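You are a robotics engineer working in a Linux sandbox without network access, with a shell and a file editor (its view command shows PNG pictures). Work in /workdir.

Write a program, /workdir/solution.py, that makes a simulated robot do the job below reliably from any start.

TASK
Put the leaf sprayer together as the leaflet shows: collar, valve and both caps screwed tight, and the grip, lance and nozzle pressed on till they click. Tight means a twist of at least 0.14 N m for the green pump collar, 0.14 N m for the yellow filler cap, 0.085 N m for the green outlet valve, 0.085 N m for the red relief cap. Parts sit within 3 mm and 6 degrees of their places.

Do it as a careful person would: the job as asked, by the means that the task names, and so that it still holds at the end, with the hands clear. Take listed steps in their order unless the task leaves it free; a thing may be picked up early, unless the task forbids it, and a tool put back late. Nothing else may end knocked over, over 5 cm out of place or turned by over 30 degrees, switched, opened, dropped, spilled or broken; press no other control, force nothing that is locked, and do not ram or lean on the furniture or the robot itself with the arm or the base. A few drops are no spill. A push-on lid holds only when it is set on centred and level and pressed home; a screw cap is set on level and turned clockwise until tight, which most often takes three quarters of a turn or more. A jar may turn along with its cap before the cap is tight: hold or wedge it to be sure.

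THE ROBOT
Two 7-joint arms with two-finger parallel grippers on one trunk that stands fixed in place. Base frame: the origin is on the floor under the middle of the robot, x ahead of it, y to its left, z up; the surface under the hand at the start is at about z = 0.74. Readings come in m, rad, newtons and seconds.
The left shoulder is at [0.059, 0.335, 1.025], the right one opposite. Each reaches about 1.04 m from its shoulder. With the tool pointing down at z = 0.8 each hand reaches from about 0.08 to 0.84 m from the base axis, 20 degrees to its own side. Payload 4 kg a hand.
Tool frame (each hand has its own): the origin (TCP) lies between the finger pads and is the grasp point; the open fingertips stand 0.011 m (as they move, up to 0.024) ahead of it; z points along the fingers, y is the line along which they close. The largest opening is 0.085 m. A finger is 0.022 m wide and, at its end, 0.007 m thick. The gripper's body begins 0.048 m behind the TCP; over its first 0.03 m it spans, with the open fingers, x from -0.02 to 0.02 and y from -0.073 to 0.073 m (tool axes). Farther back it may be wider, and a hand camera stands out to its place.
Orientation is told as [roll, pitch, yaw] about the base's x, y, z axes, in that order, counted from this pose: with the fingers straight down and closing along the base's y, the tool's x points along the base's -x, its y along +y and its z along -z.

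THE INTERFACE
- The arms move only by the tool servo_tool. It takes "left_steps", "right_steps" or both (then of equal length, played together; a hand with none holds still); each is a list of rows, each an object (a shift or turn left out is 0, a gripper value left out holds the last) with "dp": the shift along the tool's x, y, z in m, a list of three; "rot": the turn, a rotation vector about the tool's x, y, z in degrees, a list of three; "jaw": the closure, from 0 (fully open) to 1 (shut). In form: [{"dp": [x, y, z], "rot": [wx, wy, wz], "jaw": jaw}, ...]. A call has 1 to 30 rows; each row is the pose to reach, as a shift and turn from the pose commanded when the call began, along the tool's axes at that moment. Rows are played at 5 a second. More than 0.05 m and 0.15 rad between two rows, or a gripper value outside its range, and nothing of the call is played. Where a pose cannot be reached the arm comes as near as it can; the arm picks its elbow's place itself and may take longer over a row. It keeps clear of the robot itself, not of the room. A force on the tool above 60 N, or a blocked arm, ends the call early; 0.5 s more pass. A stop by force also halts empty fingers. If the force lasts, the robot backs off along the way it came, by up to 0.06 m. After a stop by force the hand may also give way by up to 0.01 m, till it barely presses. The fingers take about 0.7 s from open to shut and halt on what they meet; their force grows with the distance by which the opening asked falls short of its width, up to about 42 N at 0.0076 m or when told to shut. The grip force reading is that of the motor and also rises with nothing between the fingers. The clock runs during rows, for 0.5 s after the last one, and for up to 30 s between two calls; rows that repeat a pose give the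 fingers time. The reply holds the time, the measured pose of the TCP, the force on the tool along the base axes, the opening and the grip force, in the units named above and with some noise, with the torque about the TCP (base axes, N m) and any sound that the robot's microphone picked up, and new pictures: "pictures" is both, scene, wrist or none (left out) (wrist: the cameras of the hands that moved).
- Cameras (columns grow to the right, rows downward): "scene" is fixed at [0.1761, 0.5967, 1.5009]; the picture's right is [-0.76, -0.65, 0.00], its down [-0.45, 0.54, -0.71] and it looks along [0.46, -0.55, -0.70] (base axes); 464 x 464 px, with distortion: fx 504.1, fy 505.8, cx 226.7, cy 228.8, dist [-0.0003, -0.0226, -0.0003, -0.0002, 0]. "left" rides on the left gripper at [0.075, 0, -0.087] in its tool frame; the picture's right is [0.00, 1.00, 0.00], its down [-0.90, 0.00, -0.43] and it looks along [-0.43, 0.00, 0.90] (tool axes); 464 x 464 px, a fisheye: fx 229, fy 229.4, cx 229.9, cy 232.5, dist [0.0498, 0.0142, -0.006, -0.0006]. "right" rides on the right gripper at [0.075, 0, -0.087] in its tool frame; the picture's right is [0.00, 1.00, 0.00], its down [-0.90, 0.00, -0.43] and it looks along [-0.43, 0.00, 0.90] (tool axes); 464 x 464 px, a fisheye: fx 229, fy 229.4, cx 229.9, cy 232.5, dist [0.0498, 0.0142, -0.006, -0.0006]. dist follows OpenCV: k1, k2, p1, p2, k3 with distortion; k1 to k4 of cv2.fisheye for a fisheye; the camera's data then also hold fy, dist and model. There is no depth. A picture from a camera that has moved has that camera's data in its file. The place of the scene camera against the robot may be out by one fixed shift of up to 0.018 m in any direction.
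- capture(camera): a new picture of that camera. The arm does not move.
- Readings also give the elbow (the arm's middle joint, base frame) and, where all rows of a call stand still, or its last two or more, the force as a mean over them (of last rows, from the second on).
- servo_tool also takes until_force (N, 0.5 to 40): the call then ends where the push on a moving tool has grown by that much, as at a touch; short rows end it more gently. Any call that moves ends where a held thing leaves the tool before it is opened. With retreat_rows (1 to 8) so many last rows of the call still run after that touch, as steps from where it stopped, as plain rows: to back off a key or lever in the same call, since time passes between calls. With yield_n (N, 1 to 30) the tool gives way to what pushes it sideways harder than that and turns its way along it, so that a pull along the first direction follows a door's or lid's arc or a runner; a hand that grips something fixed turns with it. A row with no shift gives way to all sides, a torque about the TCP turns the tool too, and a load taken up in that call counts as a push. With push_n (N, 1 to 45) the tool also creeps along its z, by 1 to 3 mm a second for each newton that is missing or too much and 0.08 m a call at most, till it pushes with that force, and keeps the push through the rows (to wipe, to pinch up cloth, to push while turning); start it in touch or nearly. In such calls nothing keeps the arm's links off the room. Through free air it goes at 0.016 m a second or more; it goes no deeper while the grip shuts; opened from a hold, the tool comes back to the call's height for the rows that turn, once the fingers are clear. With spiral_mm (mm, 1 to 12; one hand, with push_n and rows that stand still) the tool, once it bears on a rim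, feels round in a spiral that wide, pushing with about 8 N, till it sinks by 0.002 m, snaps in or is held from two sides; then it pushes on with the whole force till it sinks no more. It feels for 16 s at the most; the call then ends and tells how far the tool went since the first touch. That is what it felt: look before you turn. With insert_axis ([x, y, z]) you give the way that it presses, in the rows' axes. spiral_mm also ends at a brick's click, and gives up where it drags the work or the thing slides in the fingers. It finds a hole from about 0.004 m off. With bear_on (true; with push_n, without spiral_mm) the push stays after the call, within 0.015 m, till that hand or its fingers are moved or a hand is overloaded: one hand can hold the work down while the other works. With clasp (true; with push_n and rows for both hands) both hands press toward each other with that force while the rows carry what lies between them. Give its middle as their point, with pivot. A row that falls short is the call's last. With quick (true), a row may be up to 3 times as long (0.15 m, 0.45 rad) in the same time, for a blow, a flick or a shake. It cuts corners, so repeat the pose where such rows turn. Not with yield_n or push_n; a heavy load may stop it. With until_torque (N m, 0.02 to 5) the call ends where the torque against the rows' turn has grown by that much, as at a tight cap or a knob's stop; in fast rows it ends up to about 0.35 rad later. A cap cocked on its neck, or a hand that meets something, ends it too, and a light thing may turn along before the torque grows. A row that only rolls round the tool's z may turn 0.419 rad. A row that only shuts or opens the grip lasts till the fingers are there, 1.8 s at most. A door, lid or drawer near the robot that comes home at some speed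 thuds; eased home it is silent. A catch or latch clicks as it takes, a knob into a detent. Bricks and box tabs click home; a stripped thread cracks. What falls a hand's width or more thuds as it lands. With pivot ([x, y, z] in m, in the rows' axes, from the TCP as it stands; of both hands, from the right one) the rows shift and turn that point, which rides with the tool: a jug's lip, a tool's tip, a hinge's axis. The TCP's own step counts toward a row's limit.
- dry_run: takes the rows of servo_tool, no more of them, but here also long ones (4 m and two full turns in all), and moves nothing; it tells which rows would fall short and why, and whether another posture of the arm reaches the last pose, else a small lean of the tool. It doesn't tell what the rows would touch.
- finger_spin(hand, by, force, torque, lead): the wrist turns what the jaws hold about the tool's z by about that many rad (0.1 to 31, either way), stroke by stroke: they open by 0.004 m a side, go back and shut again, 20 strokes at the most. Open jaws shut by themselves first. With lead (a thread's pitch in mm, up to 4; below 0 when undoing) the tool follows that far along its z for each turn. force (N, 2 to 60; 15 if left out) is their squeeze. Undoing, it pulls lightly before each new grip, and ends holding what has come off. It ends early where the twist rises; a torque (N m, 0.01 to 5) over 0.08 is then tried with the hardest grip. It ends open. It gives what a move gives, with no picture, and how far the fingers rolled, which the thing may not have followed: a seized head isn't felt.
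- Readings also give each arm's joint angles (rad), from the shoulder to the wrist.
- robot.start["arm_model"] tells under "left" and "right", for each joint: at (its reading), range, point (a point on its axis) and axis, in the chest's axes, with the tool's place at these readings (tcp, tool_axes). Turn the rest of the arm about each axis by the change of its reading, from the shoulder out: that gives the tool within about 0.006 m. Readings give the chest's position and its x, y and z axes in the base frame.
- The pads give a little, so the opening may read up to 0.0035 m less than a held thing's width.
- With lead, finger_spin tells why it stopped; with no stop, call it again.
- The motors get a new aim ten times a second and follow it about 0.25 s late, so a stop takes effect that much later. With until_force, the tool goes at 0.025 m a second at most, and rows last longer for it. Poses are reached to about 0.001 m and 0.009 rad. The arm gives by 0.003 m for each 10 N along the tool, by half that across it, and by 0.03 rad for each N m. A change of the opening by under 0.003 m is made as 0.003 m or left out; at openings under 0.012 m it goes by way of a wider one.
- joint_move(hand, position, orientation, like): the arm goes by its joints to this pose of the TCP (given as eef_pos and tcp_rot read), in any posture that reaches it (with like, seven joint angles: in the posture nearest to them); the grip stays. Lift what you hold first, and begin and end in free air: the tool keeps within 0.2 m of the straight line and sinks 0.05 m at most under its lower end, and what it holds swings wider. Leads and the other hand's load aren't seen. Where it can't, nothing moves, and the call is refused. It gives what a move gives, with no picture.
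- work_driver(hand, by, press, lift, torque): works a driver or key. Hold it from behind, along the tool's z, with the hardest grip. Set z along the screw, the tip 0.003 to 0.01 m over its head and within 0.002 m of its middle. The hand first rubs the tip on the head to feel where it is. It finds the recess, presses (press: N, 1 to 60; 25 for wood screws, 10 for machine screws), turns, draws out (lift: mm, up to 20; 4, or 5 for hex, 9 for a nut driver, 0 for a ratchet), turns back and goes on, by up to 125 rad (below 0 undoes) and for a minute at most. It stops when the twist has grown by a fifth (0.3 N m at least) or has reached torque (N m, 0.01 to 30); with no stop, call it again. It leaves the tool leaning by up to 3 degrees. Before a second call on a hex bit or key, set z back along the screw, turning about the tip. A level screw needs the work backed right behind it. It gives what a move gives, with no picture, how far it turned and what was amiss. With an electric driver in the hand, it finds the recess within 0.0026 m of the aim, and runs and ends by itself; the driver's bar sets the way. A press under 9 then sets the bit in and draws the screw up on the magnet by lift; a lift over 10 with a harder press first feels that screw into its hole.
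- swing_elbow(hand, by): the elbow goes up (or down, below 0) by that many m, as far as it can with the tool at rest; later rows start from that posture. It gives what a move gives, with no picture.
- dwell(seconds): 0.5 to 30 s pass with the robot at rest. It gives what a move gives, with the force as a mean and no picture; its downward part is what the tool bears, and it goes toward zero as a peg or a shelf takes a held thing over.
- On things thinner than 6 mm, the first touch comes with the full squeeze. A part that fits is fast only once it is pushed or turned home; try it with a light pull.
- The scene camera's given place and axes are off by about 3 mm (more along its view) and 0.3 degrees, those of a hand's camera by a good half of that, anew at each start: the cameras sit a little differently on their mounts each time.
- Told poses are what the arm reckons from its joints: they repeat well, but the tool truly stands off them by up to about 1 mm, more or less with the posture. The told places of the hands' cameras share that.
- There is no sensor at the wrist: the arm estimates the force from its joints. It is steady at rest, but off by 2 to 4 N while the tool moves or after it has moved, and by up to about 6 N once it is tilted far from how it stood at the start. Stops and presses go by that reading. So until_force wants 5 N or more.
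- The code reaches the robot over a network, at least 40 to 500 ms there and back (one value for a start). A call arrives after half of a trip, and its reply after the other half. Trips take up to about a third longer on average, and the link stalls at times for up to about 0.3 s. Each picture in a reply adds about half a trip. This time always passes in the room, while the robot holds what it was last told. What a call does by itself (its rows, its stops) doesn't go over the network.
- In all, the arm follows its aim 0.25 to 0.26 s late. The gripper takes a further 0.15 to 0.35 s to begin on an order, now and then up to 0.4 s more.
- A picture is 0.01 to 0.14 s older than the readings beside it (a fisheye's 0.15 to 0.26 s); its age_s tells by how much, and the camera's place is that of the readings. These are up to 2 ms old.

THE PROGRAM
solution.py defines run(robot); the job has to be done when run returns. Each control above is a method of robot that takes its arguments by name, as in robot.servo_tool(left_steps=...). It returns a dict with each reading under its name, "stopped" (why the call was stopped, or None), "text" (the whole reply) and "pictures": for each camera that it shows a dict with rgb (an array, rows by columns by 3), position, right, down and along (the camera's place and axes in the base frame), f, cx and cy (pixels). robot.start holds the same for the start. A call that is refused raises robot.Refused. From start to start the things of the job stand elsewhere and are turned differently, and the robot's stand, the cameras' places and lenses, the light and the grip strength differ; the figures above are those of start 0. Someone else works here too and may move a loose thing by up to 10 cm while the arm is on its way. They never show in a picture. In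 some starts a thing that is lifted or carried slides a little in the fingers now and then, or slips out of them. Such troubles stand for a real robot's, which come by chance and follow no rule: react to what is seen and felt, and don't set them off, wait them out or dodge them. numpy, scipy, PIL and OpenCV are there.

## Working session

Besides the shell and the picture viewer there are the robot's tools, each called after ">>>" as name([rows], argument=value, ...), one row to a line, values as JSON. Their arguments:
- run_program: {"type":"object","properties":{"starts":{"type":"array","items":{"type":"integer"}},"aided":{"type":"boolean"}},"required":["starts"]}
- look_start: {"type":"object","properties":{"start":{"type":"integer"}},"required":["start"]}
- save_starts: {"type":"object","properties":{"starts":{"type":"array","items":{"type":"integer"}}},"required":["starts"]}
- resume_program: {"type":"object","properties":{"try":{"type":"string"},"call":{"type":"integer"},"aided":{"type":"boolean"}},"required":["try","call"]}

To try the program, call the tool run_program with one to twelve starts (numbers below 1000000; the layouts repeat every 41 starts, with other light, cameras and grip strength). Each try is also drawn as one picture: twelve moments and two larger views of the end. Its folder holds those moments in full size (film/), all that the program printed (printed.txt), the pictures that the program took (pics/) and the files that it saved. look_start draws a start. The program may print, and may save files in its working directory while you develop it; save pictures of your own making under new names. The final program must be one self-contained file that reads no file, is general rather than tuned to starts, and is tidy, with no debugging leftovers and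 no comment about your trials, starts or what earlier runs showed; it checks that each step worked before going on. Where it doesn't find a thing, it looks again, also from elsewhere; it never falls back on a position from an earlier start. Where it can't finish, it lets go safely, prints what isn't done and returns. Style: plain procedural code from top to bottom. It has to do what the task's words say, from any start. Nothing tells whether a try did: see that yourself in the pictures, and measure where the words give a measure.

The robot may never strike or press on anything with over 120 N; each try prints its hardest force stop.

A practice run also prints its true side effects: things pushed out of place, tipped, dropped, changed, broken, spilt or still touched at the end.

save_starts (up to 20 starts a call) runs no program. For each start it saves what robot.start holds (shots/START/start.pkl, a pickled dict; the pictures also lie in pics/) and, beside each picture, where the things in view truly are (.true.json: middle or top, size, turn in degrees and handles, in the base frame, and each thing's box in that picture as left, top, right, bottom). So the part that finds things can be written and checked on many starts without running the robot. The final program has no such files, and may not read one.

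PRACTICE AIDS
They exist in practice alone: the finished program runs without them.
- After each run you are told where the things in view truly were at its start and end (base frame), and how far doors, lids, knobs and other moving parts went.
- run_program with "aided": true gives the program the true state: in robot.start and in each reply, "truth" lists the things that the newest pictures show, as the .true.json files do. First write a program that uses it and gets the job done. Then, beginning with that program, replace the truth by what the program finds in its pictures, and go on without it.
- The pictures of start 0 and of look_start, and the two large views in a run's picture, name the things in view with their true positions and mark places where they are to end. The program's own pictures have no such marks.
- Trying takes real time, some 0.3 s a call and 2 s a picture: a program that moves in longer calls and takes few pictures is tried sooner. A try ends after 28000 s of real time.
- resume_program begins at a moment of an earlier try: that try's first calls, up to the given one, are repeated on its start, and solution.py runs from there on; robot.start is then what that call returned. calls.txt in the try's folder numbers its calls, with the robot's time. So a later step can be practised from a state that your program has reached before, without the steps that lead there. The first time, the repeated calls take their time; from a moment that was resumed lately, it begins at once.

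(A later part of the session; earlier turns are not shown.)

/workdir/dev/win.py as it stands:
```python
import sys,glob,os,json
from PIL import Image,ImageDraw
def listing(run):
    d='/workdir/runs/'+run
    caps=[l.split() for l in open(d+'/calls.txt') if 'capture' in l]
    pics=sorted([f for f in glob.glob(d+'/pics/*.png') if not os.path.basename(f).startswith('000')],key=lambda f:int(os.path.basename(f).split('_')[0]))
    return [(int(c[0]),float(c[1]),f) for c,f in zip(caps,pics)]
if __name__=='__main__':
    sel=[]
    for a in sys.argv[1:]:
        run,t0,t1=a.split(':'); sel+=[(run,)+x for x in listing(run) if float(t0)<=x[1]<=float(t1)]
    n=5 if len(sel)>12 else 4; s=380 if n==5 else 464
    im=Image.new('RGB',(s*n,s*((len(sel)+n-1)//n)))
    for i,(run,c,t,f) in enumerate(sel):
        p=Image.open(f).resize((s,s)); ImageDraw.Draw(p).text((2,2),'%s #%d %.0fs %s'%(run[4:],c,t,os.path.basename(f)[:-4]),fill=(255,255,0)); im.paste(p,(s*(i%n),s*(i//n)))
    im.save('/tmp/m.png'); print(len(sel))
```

View /tmp/m142.png

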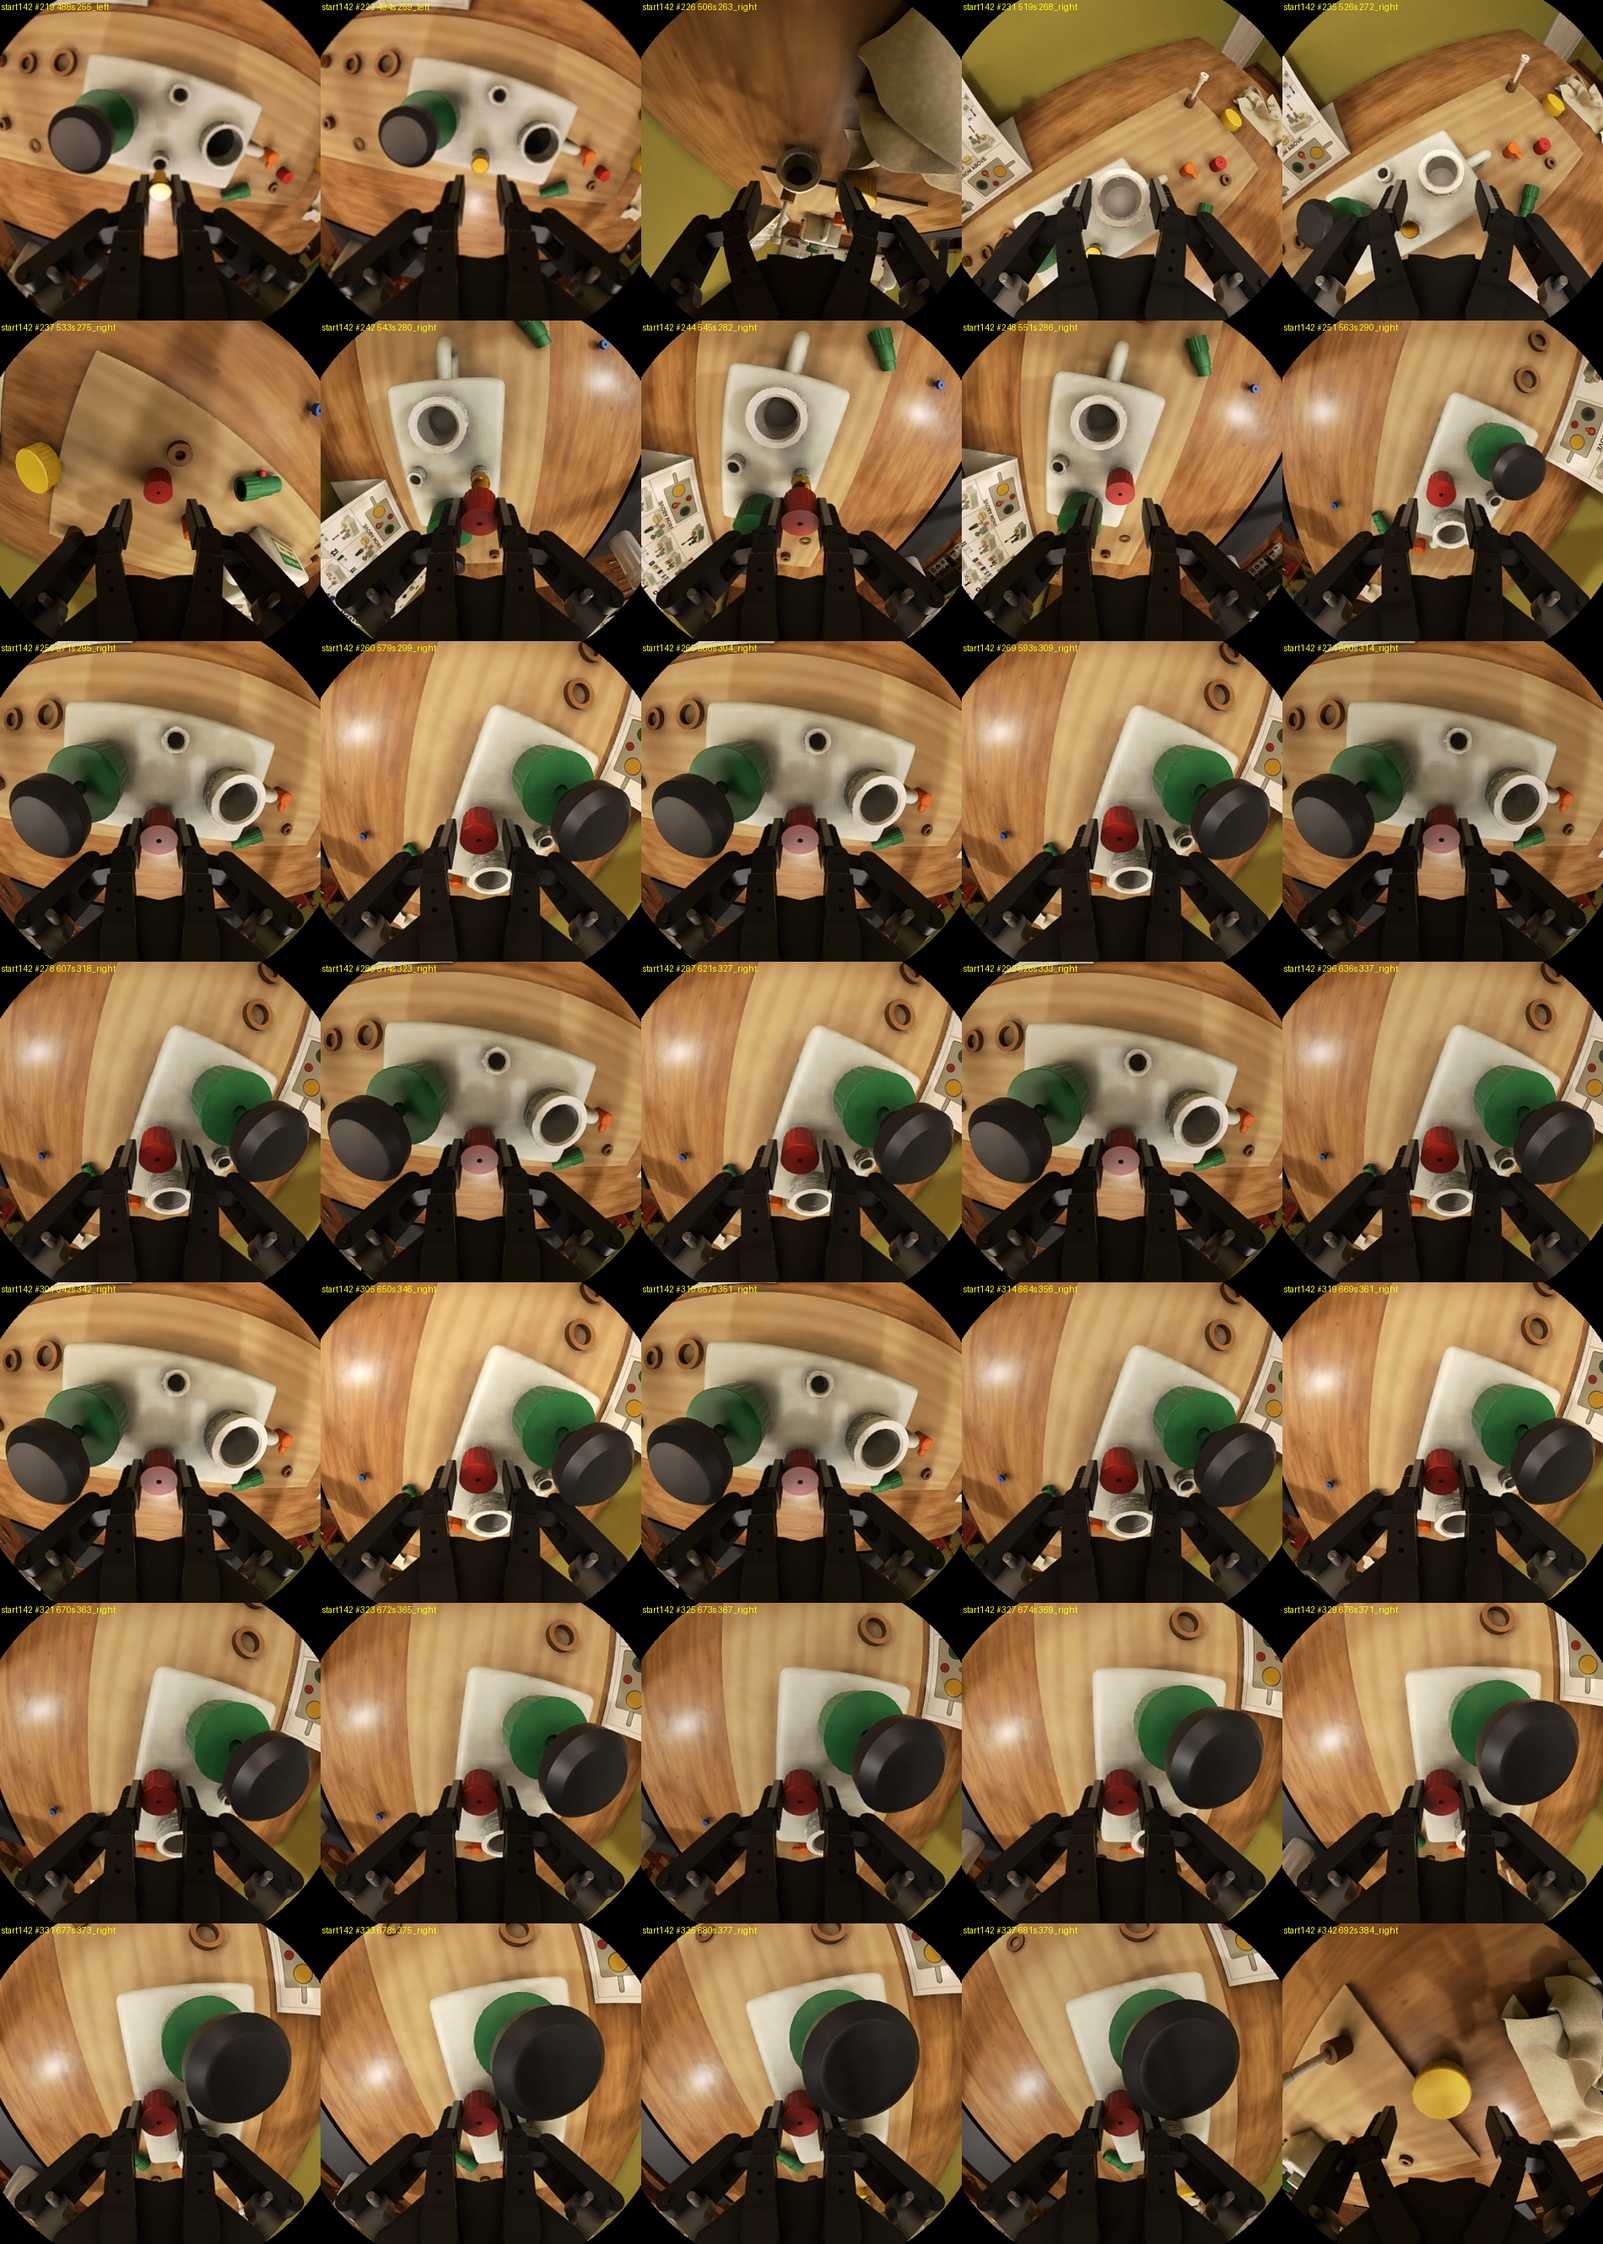

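View /tmp/m139.png

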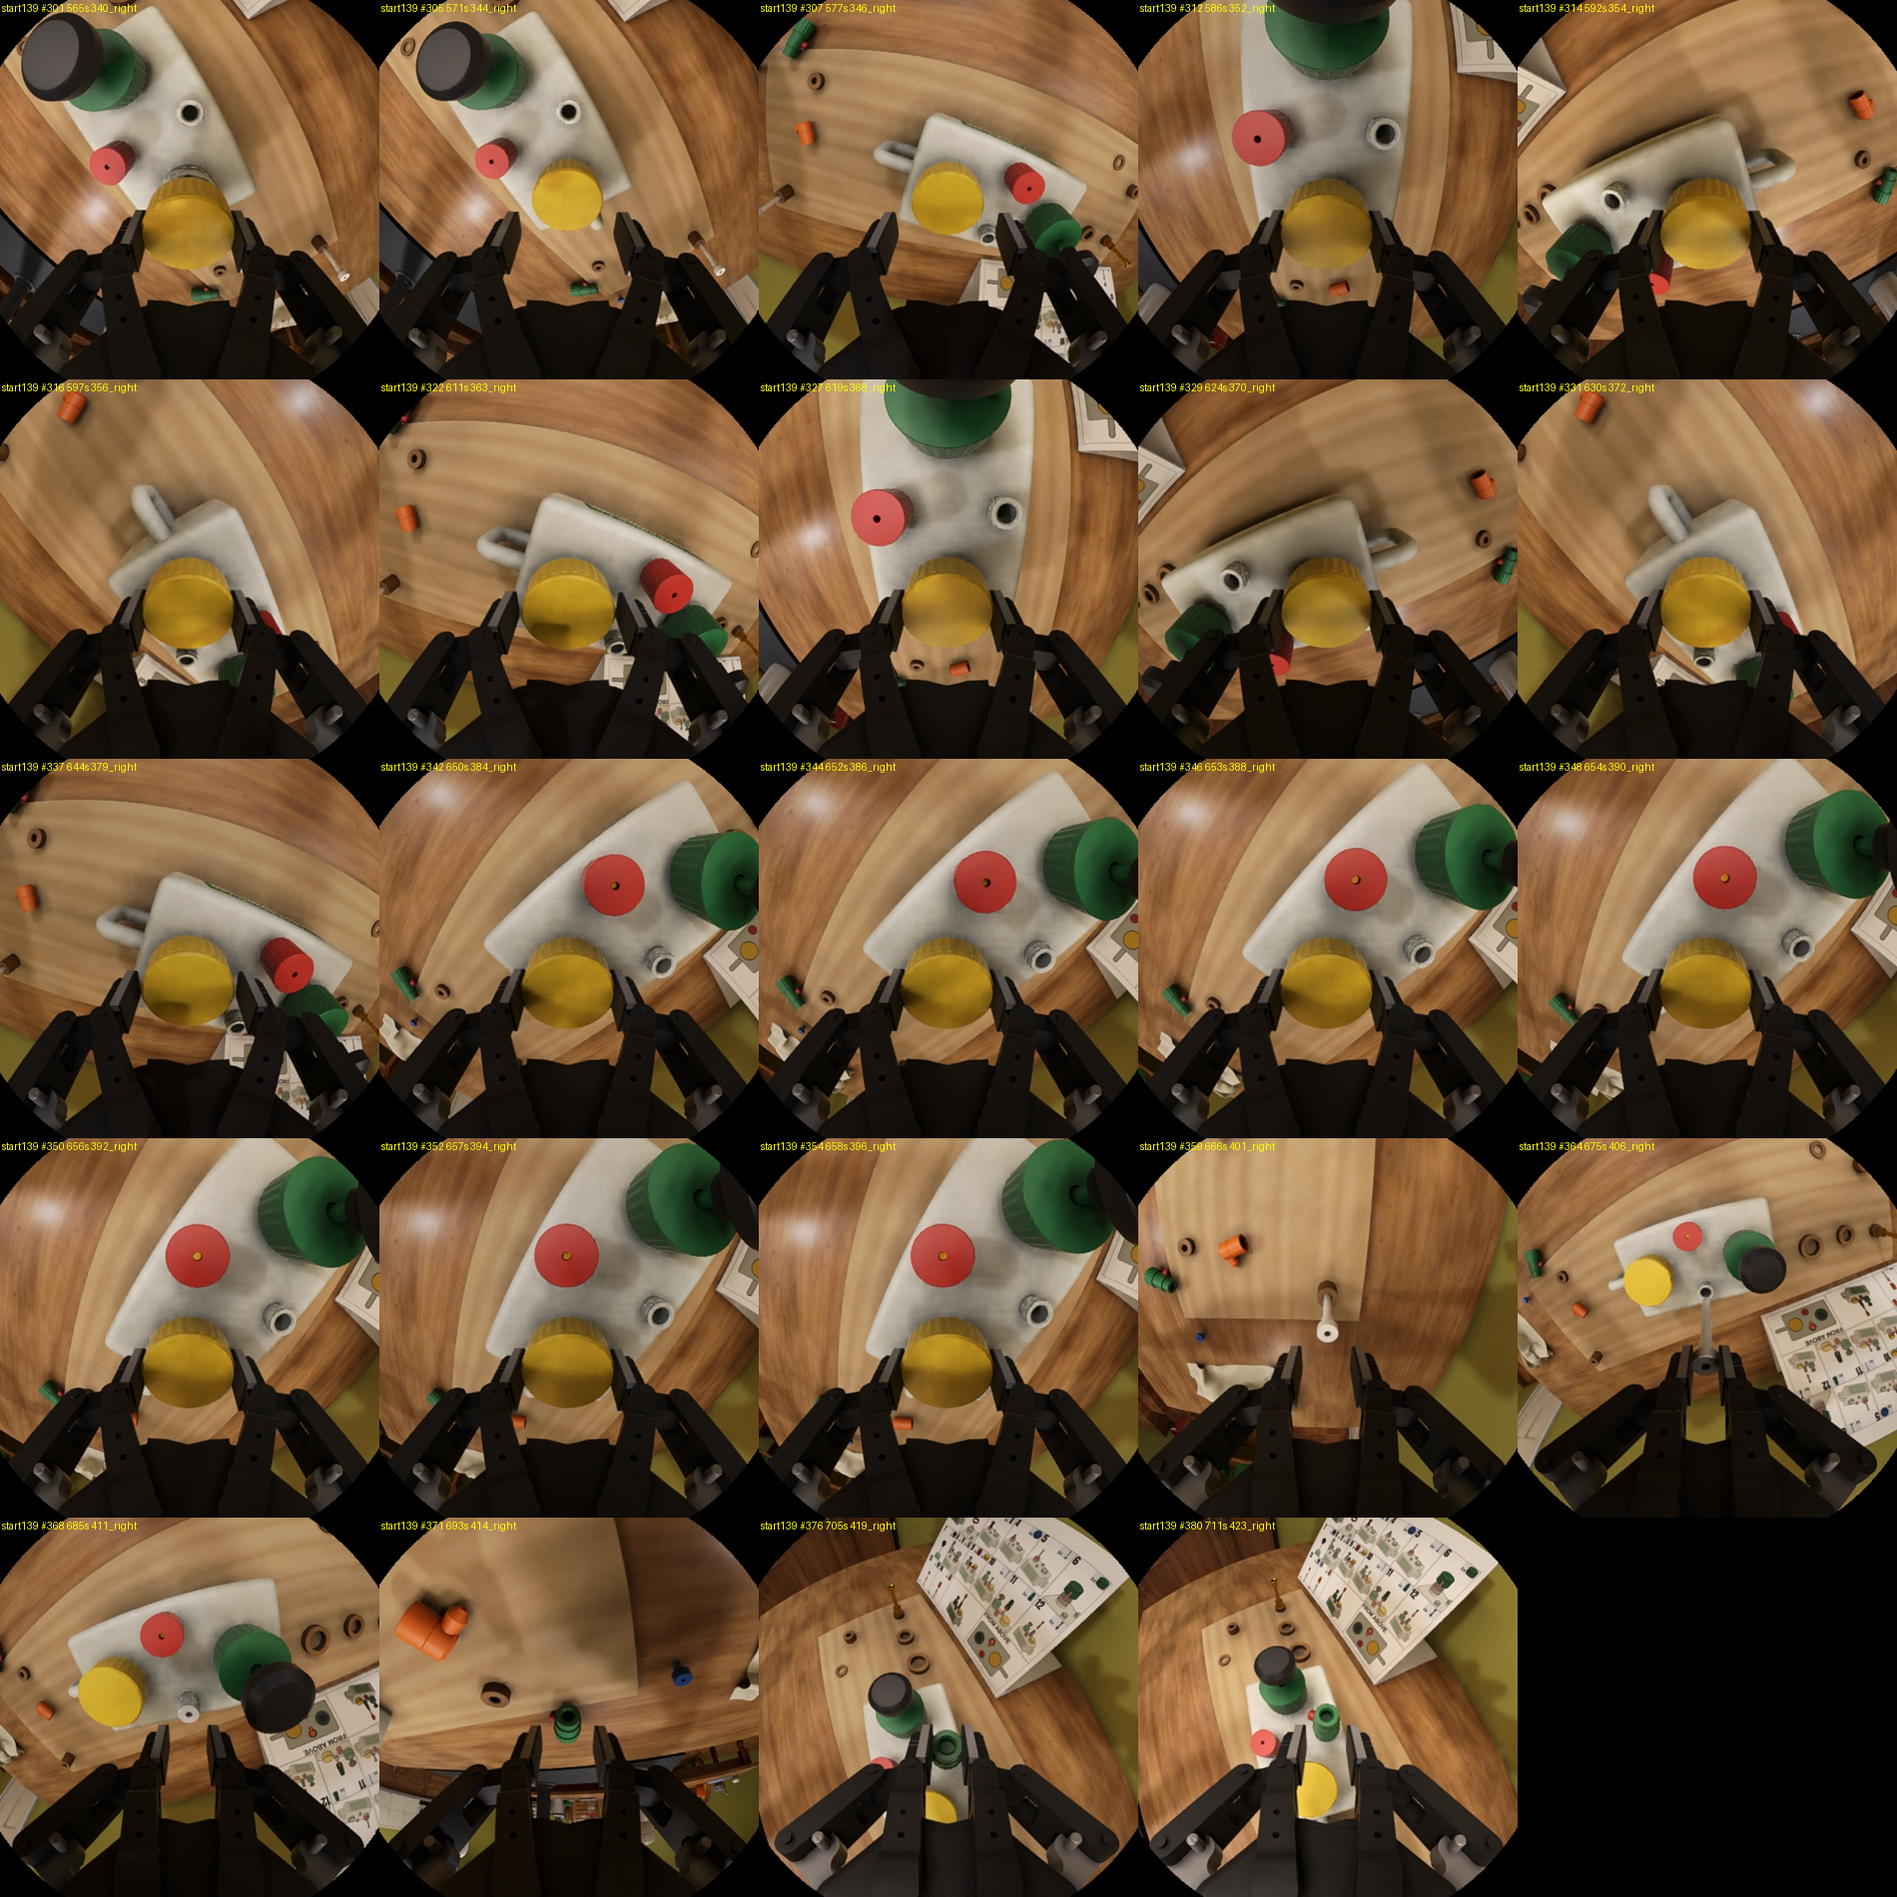

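View /tmp/m143.png

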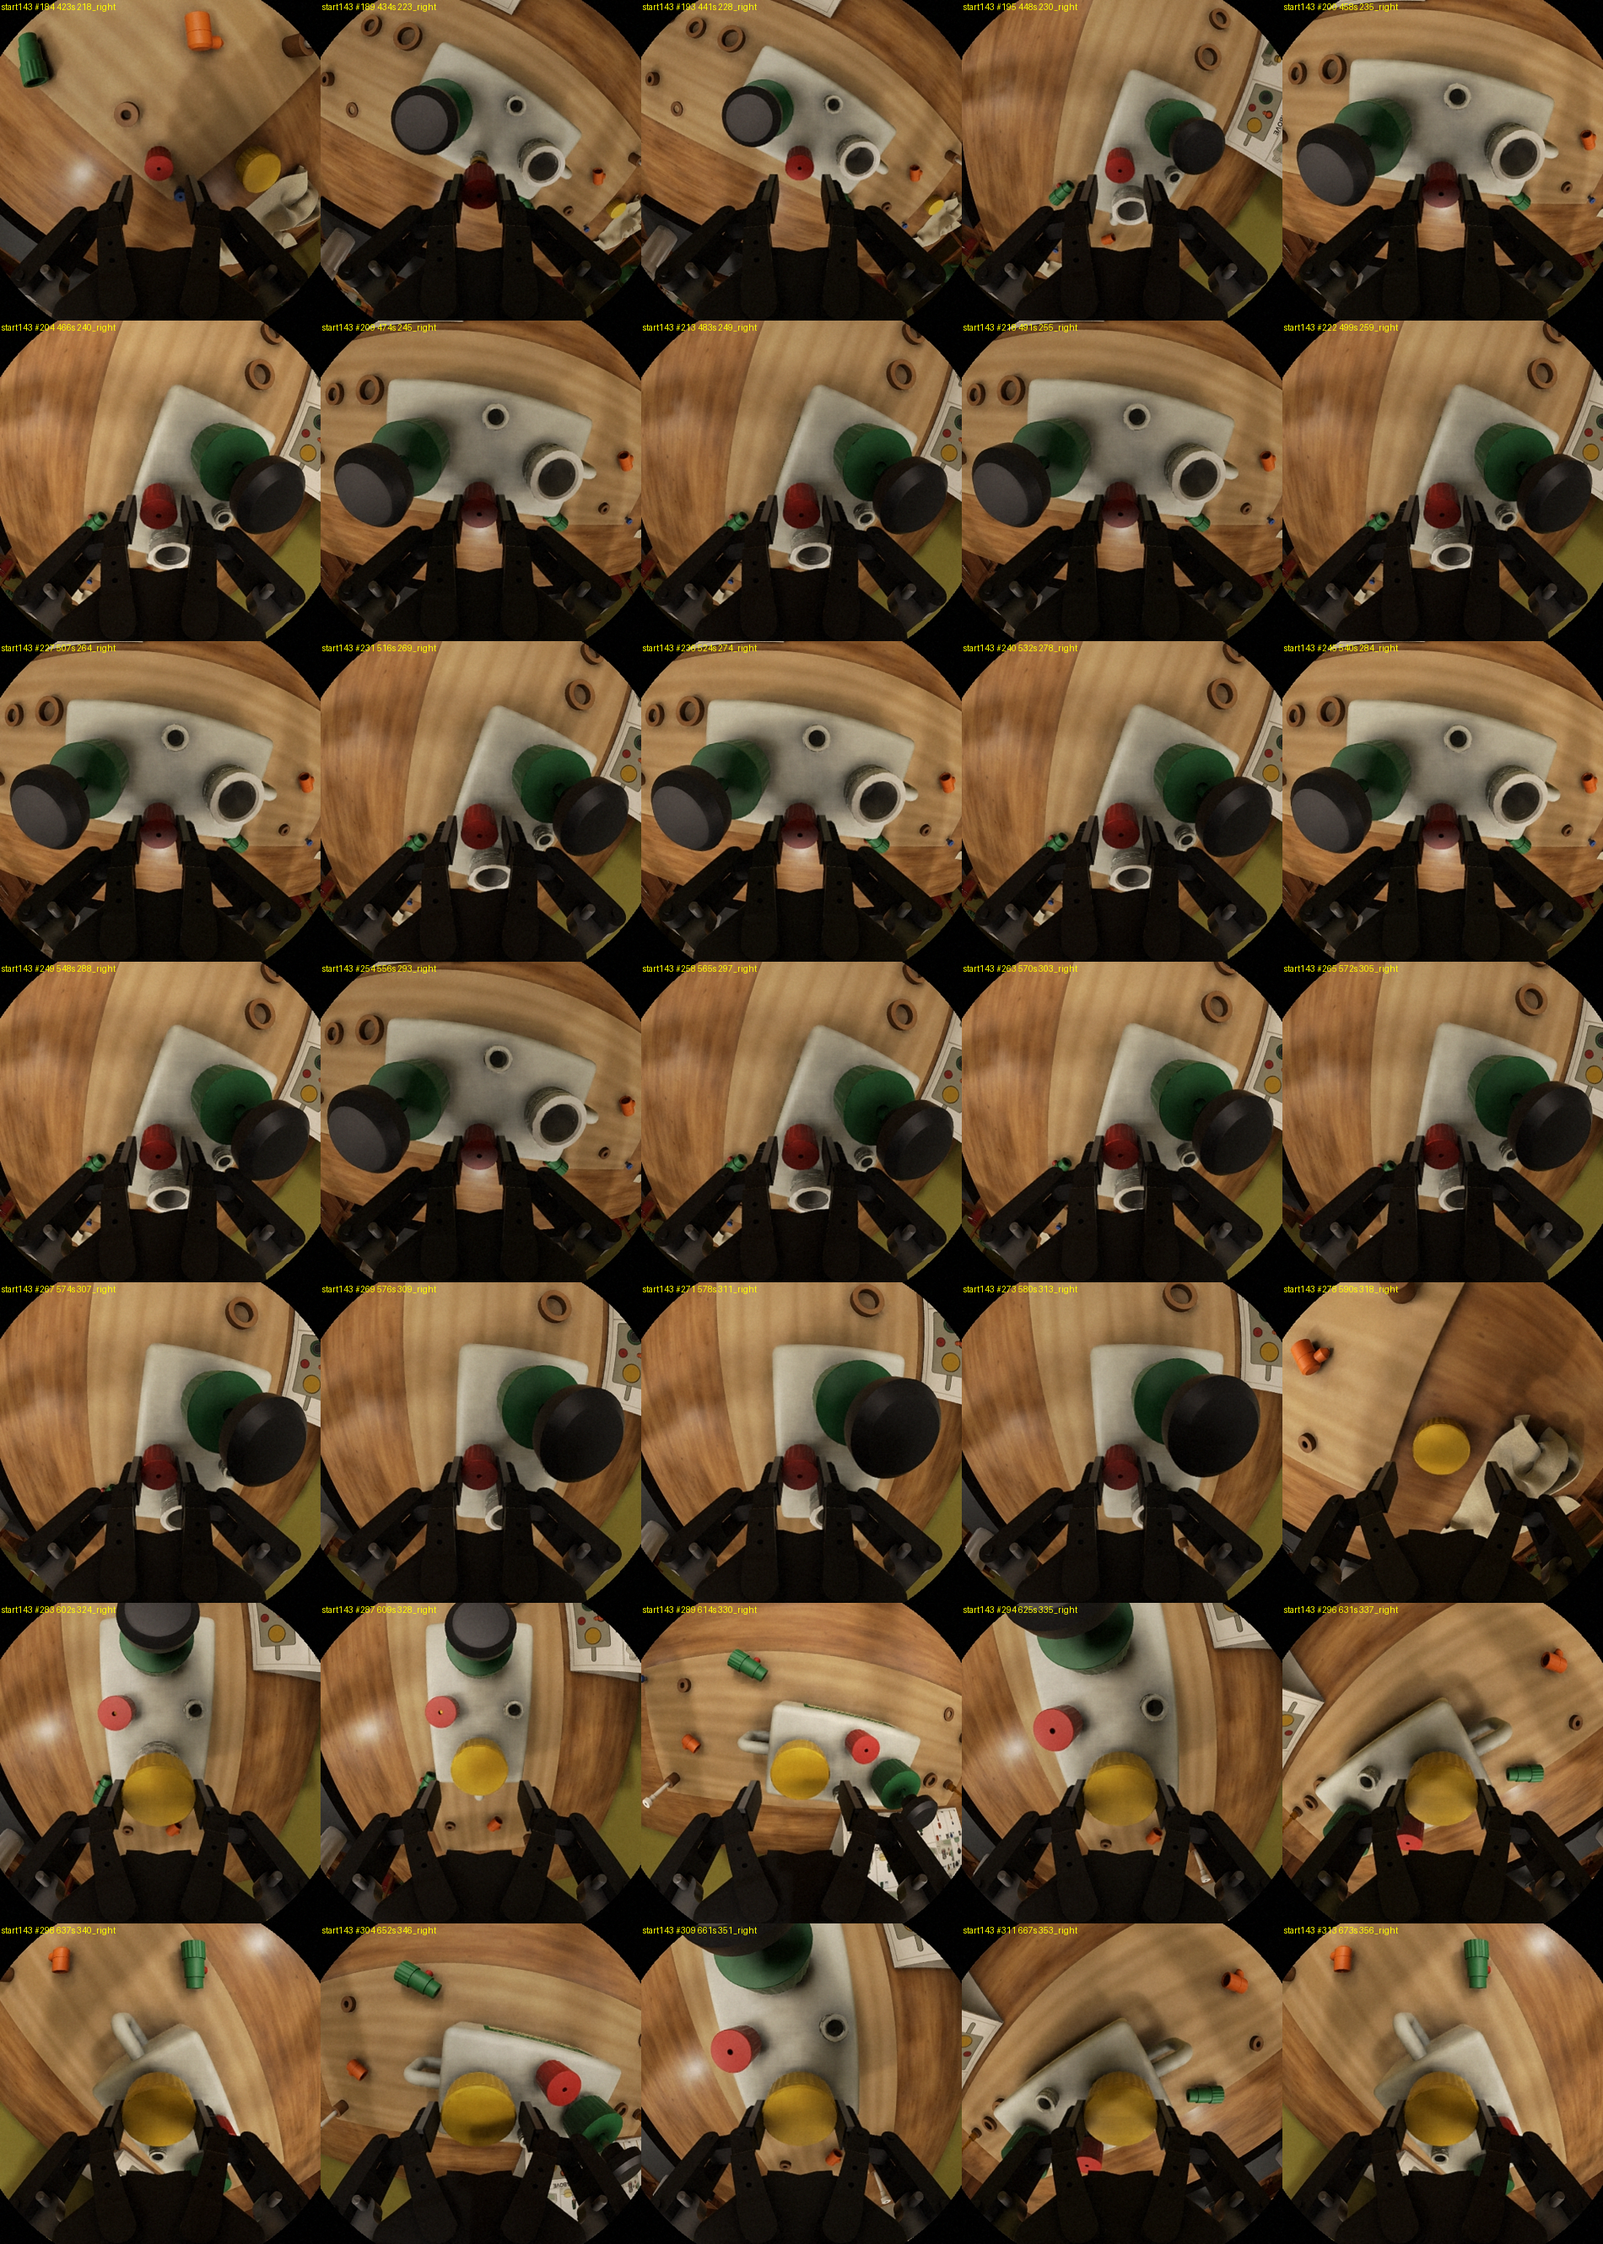

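```bash
cd /workdir && python dev/win.py 036_start142:690:760 036_start139:325:395 && cp /tmp/m.png /tmp/ma.png && python dev/win.py 036_start143:725:800 036_start143:900:1075 && cp /tmp/m.png /tmp/mb.png; awk '$2>=725' runs/036_start143/calls.txt | awk '{printf "%s:%s:%s ",$1,$2,substr($4,1,3)}'
```

```text
18
33
345:728.1:ser 346:728.4:cap 347:735.9:ser 348:737.4:ser 349:739.0:ser 350:739.3:cap 351:744.0:ser 352:744.4:cap 353:748.3:ser 354:749.9:ser 355:751.5:ser 356:758.5:ser 357:758.8:cap 358:764.5:ser 359:764.8:cap 360:770.8:ser 361:771.1:cap 362:774.6:ser 363:776.7:ser 364:778.3:ser 365:778.6:cap 366:784.6:ser 367:789.8:ser 368:790.1:cap 369:793.5:ser 370:795.1:ser 371:796.5:ser 372:800.3:ser 373:800.6:cap 374:804.9:ser 375:806.9:ser 376:810.8:ser 377:811.1:cap 378:812.4:ser 379:814.0:ser 380:815.4:ser 381:819.2:ser 382:819.5:cap 383:823.5:ser 384:824.9:ser 385:828.7:ser 386:829.0:cap 387:830.3:ser 388:831.8:ser 389:833.2:ser 390:837.0:ser 391:837.3:cap 392:840.9:ser 393:842.5:ser 394:846.3:ser 395:846.6:cap 396:848.0:ser 397:849.6:ser 398:851.0:ser 399:854.8:ser 400:855.1:cap 401:858.7:ser 402:860.1:ser 403:864.0:ser 404:864.3:cap 405:865.7:ser 406:867.1:ser 407:868.5:ser 408:872.3:ser 409:872.6:cap 410:876.2:ser 411:877.6:ser 412:881.4:ser 413:881.8:cap 414:883.1:ser 415:884.9:ser 416:886.3:ser 417:890.1:ser 418:890.5:cap 419:894.2:ser 420:895.6:ser 421:899.5:ser 422:899.8:cap 423:901.1:ser 424:902.7:ser 425:904.1:ser 426:906.3:ser 427:906.6:cap 428:908.9:ser 429:909.2:cap 430:911.0:ser 431:911.3:cap 432:913.0:ser 433:913.3:cap 434:915.1:ser 435:915.4:cap 436:917.1:ser 437:917.4:cap 438:919.1:ser 439:919.5:cap 440:921.2:ser 441:921.5:cap 442:923.2:ser 443:923.5:cap 444:925.2:ser 445:925.5:cap 446:927.3:ser 447:927.6:cap 448:929.2:ser 449:929.5:cap 450:931.2:ser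 451:931.5:cap 452:933.2:ser 453:934.6:ser 454:936.1:ser 455:941.0:ser 456:941.3:cap 457:945.0:ser 458:946.5:ser 459:948.1:ser 460:952.5:ser 461:952.8:cap 462:957.3:ser 463:959.5:ser 464:961.5:ser 465:963.3:ser 466:964.7:ser 467:966.4:ser 468:971.7:ser 469:972.0:cap 470:975.5:ser 471:976.9:ser 472:978.5:ser 473:984.3:ser 474:984.6:cap 475:989.4:ser 476:990.8:ser 477:992.4:ser 478:992.8:cap 479:998.7:ser 480:1004.5:ser 481:1004.8:cap 482:1010.1:ser 483:1011.6:ser 484:1013.2:ser 485:1018.1:ser 486:1019.2:ser 487:1020.6:ser 488:1022.2:ser 489:1026.7:ser 490:1027.0:cap 491:1029.7:ser 492:1030.0:cap 493:1037.0:ser 494:1037.4:cap 495:1048.1:ser 496:1048.4:cap 497:1055.7:ser 498:1056.0:cap 499:1060.6:ser 500:1062.2:ser 501:1063.8:ser 502:1071.6:ser 503:1071.9:cap 504:1076.5:ser 505:1076.8:cap 506:1081.4:ser 507:1085.7:ser 508:1087.5:ser 509:1089.0:ser 510:1090.7:ser 511:1092.3:ser 512:1093.5:ser 513:1099.2:ser 514:1100.8:ser 
```

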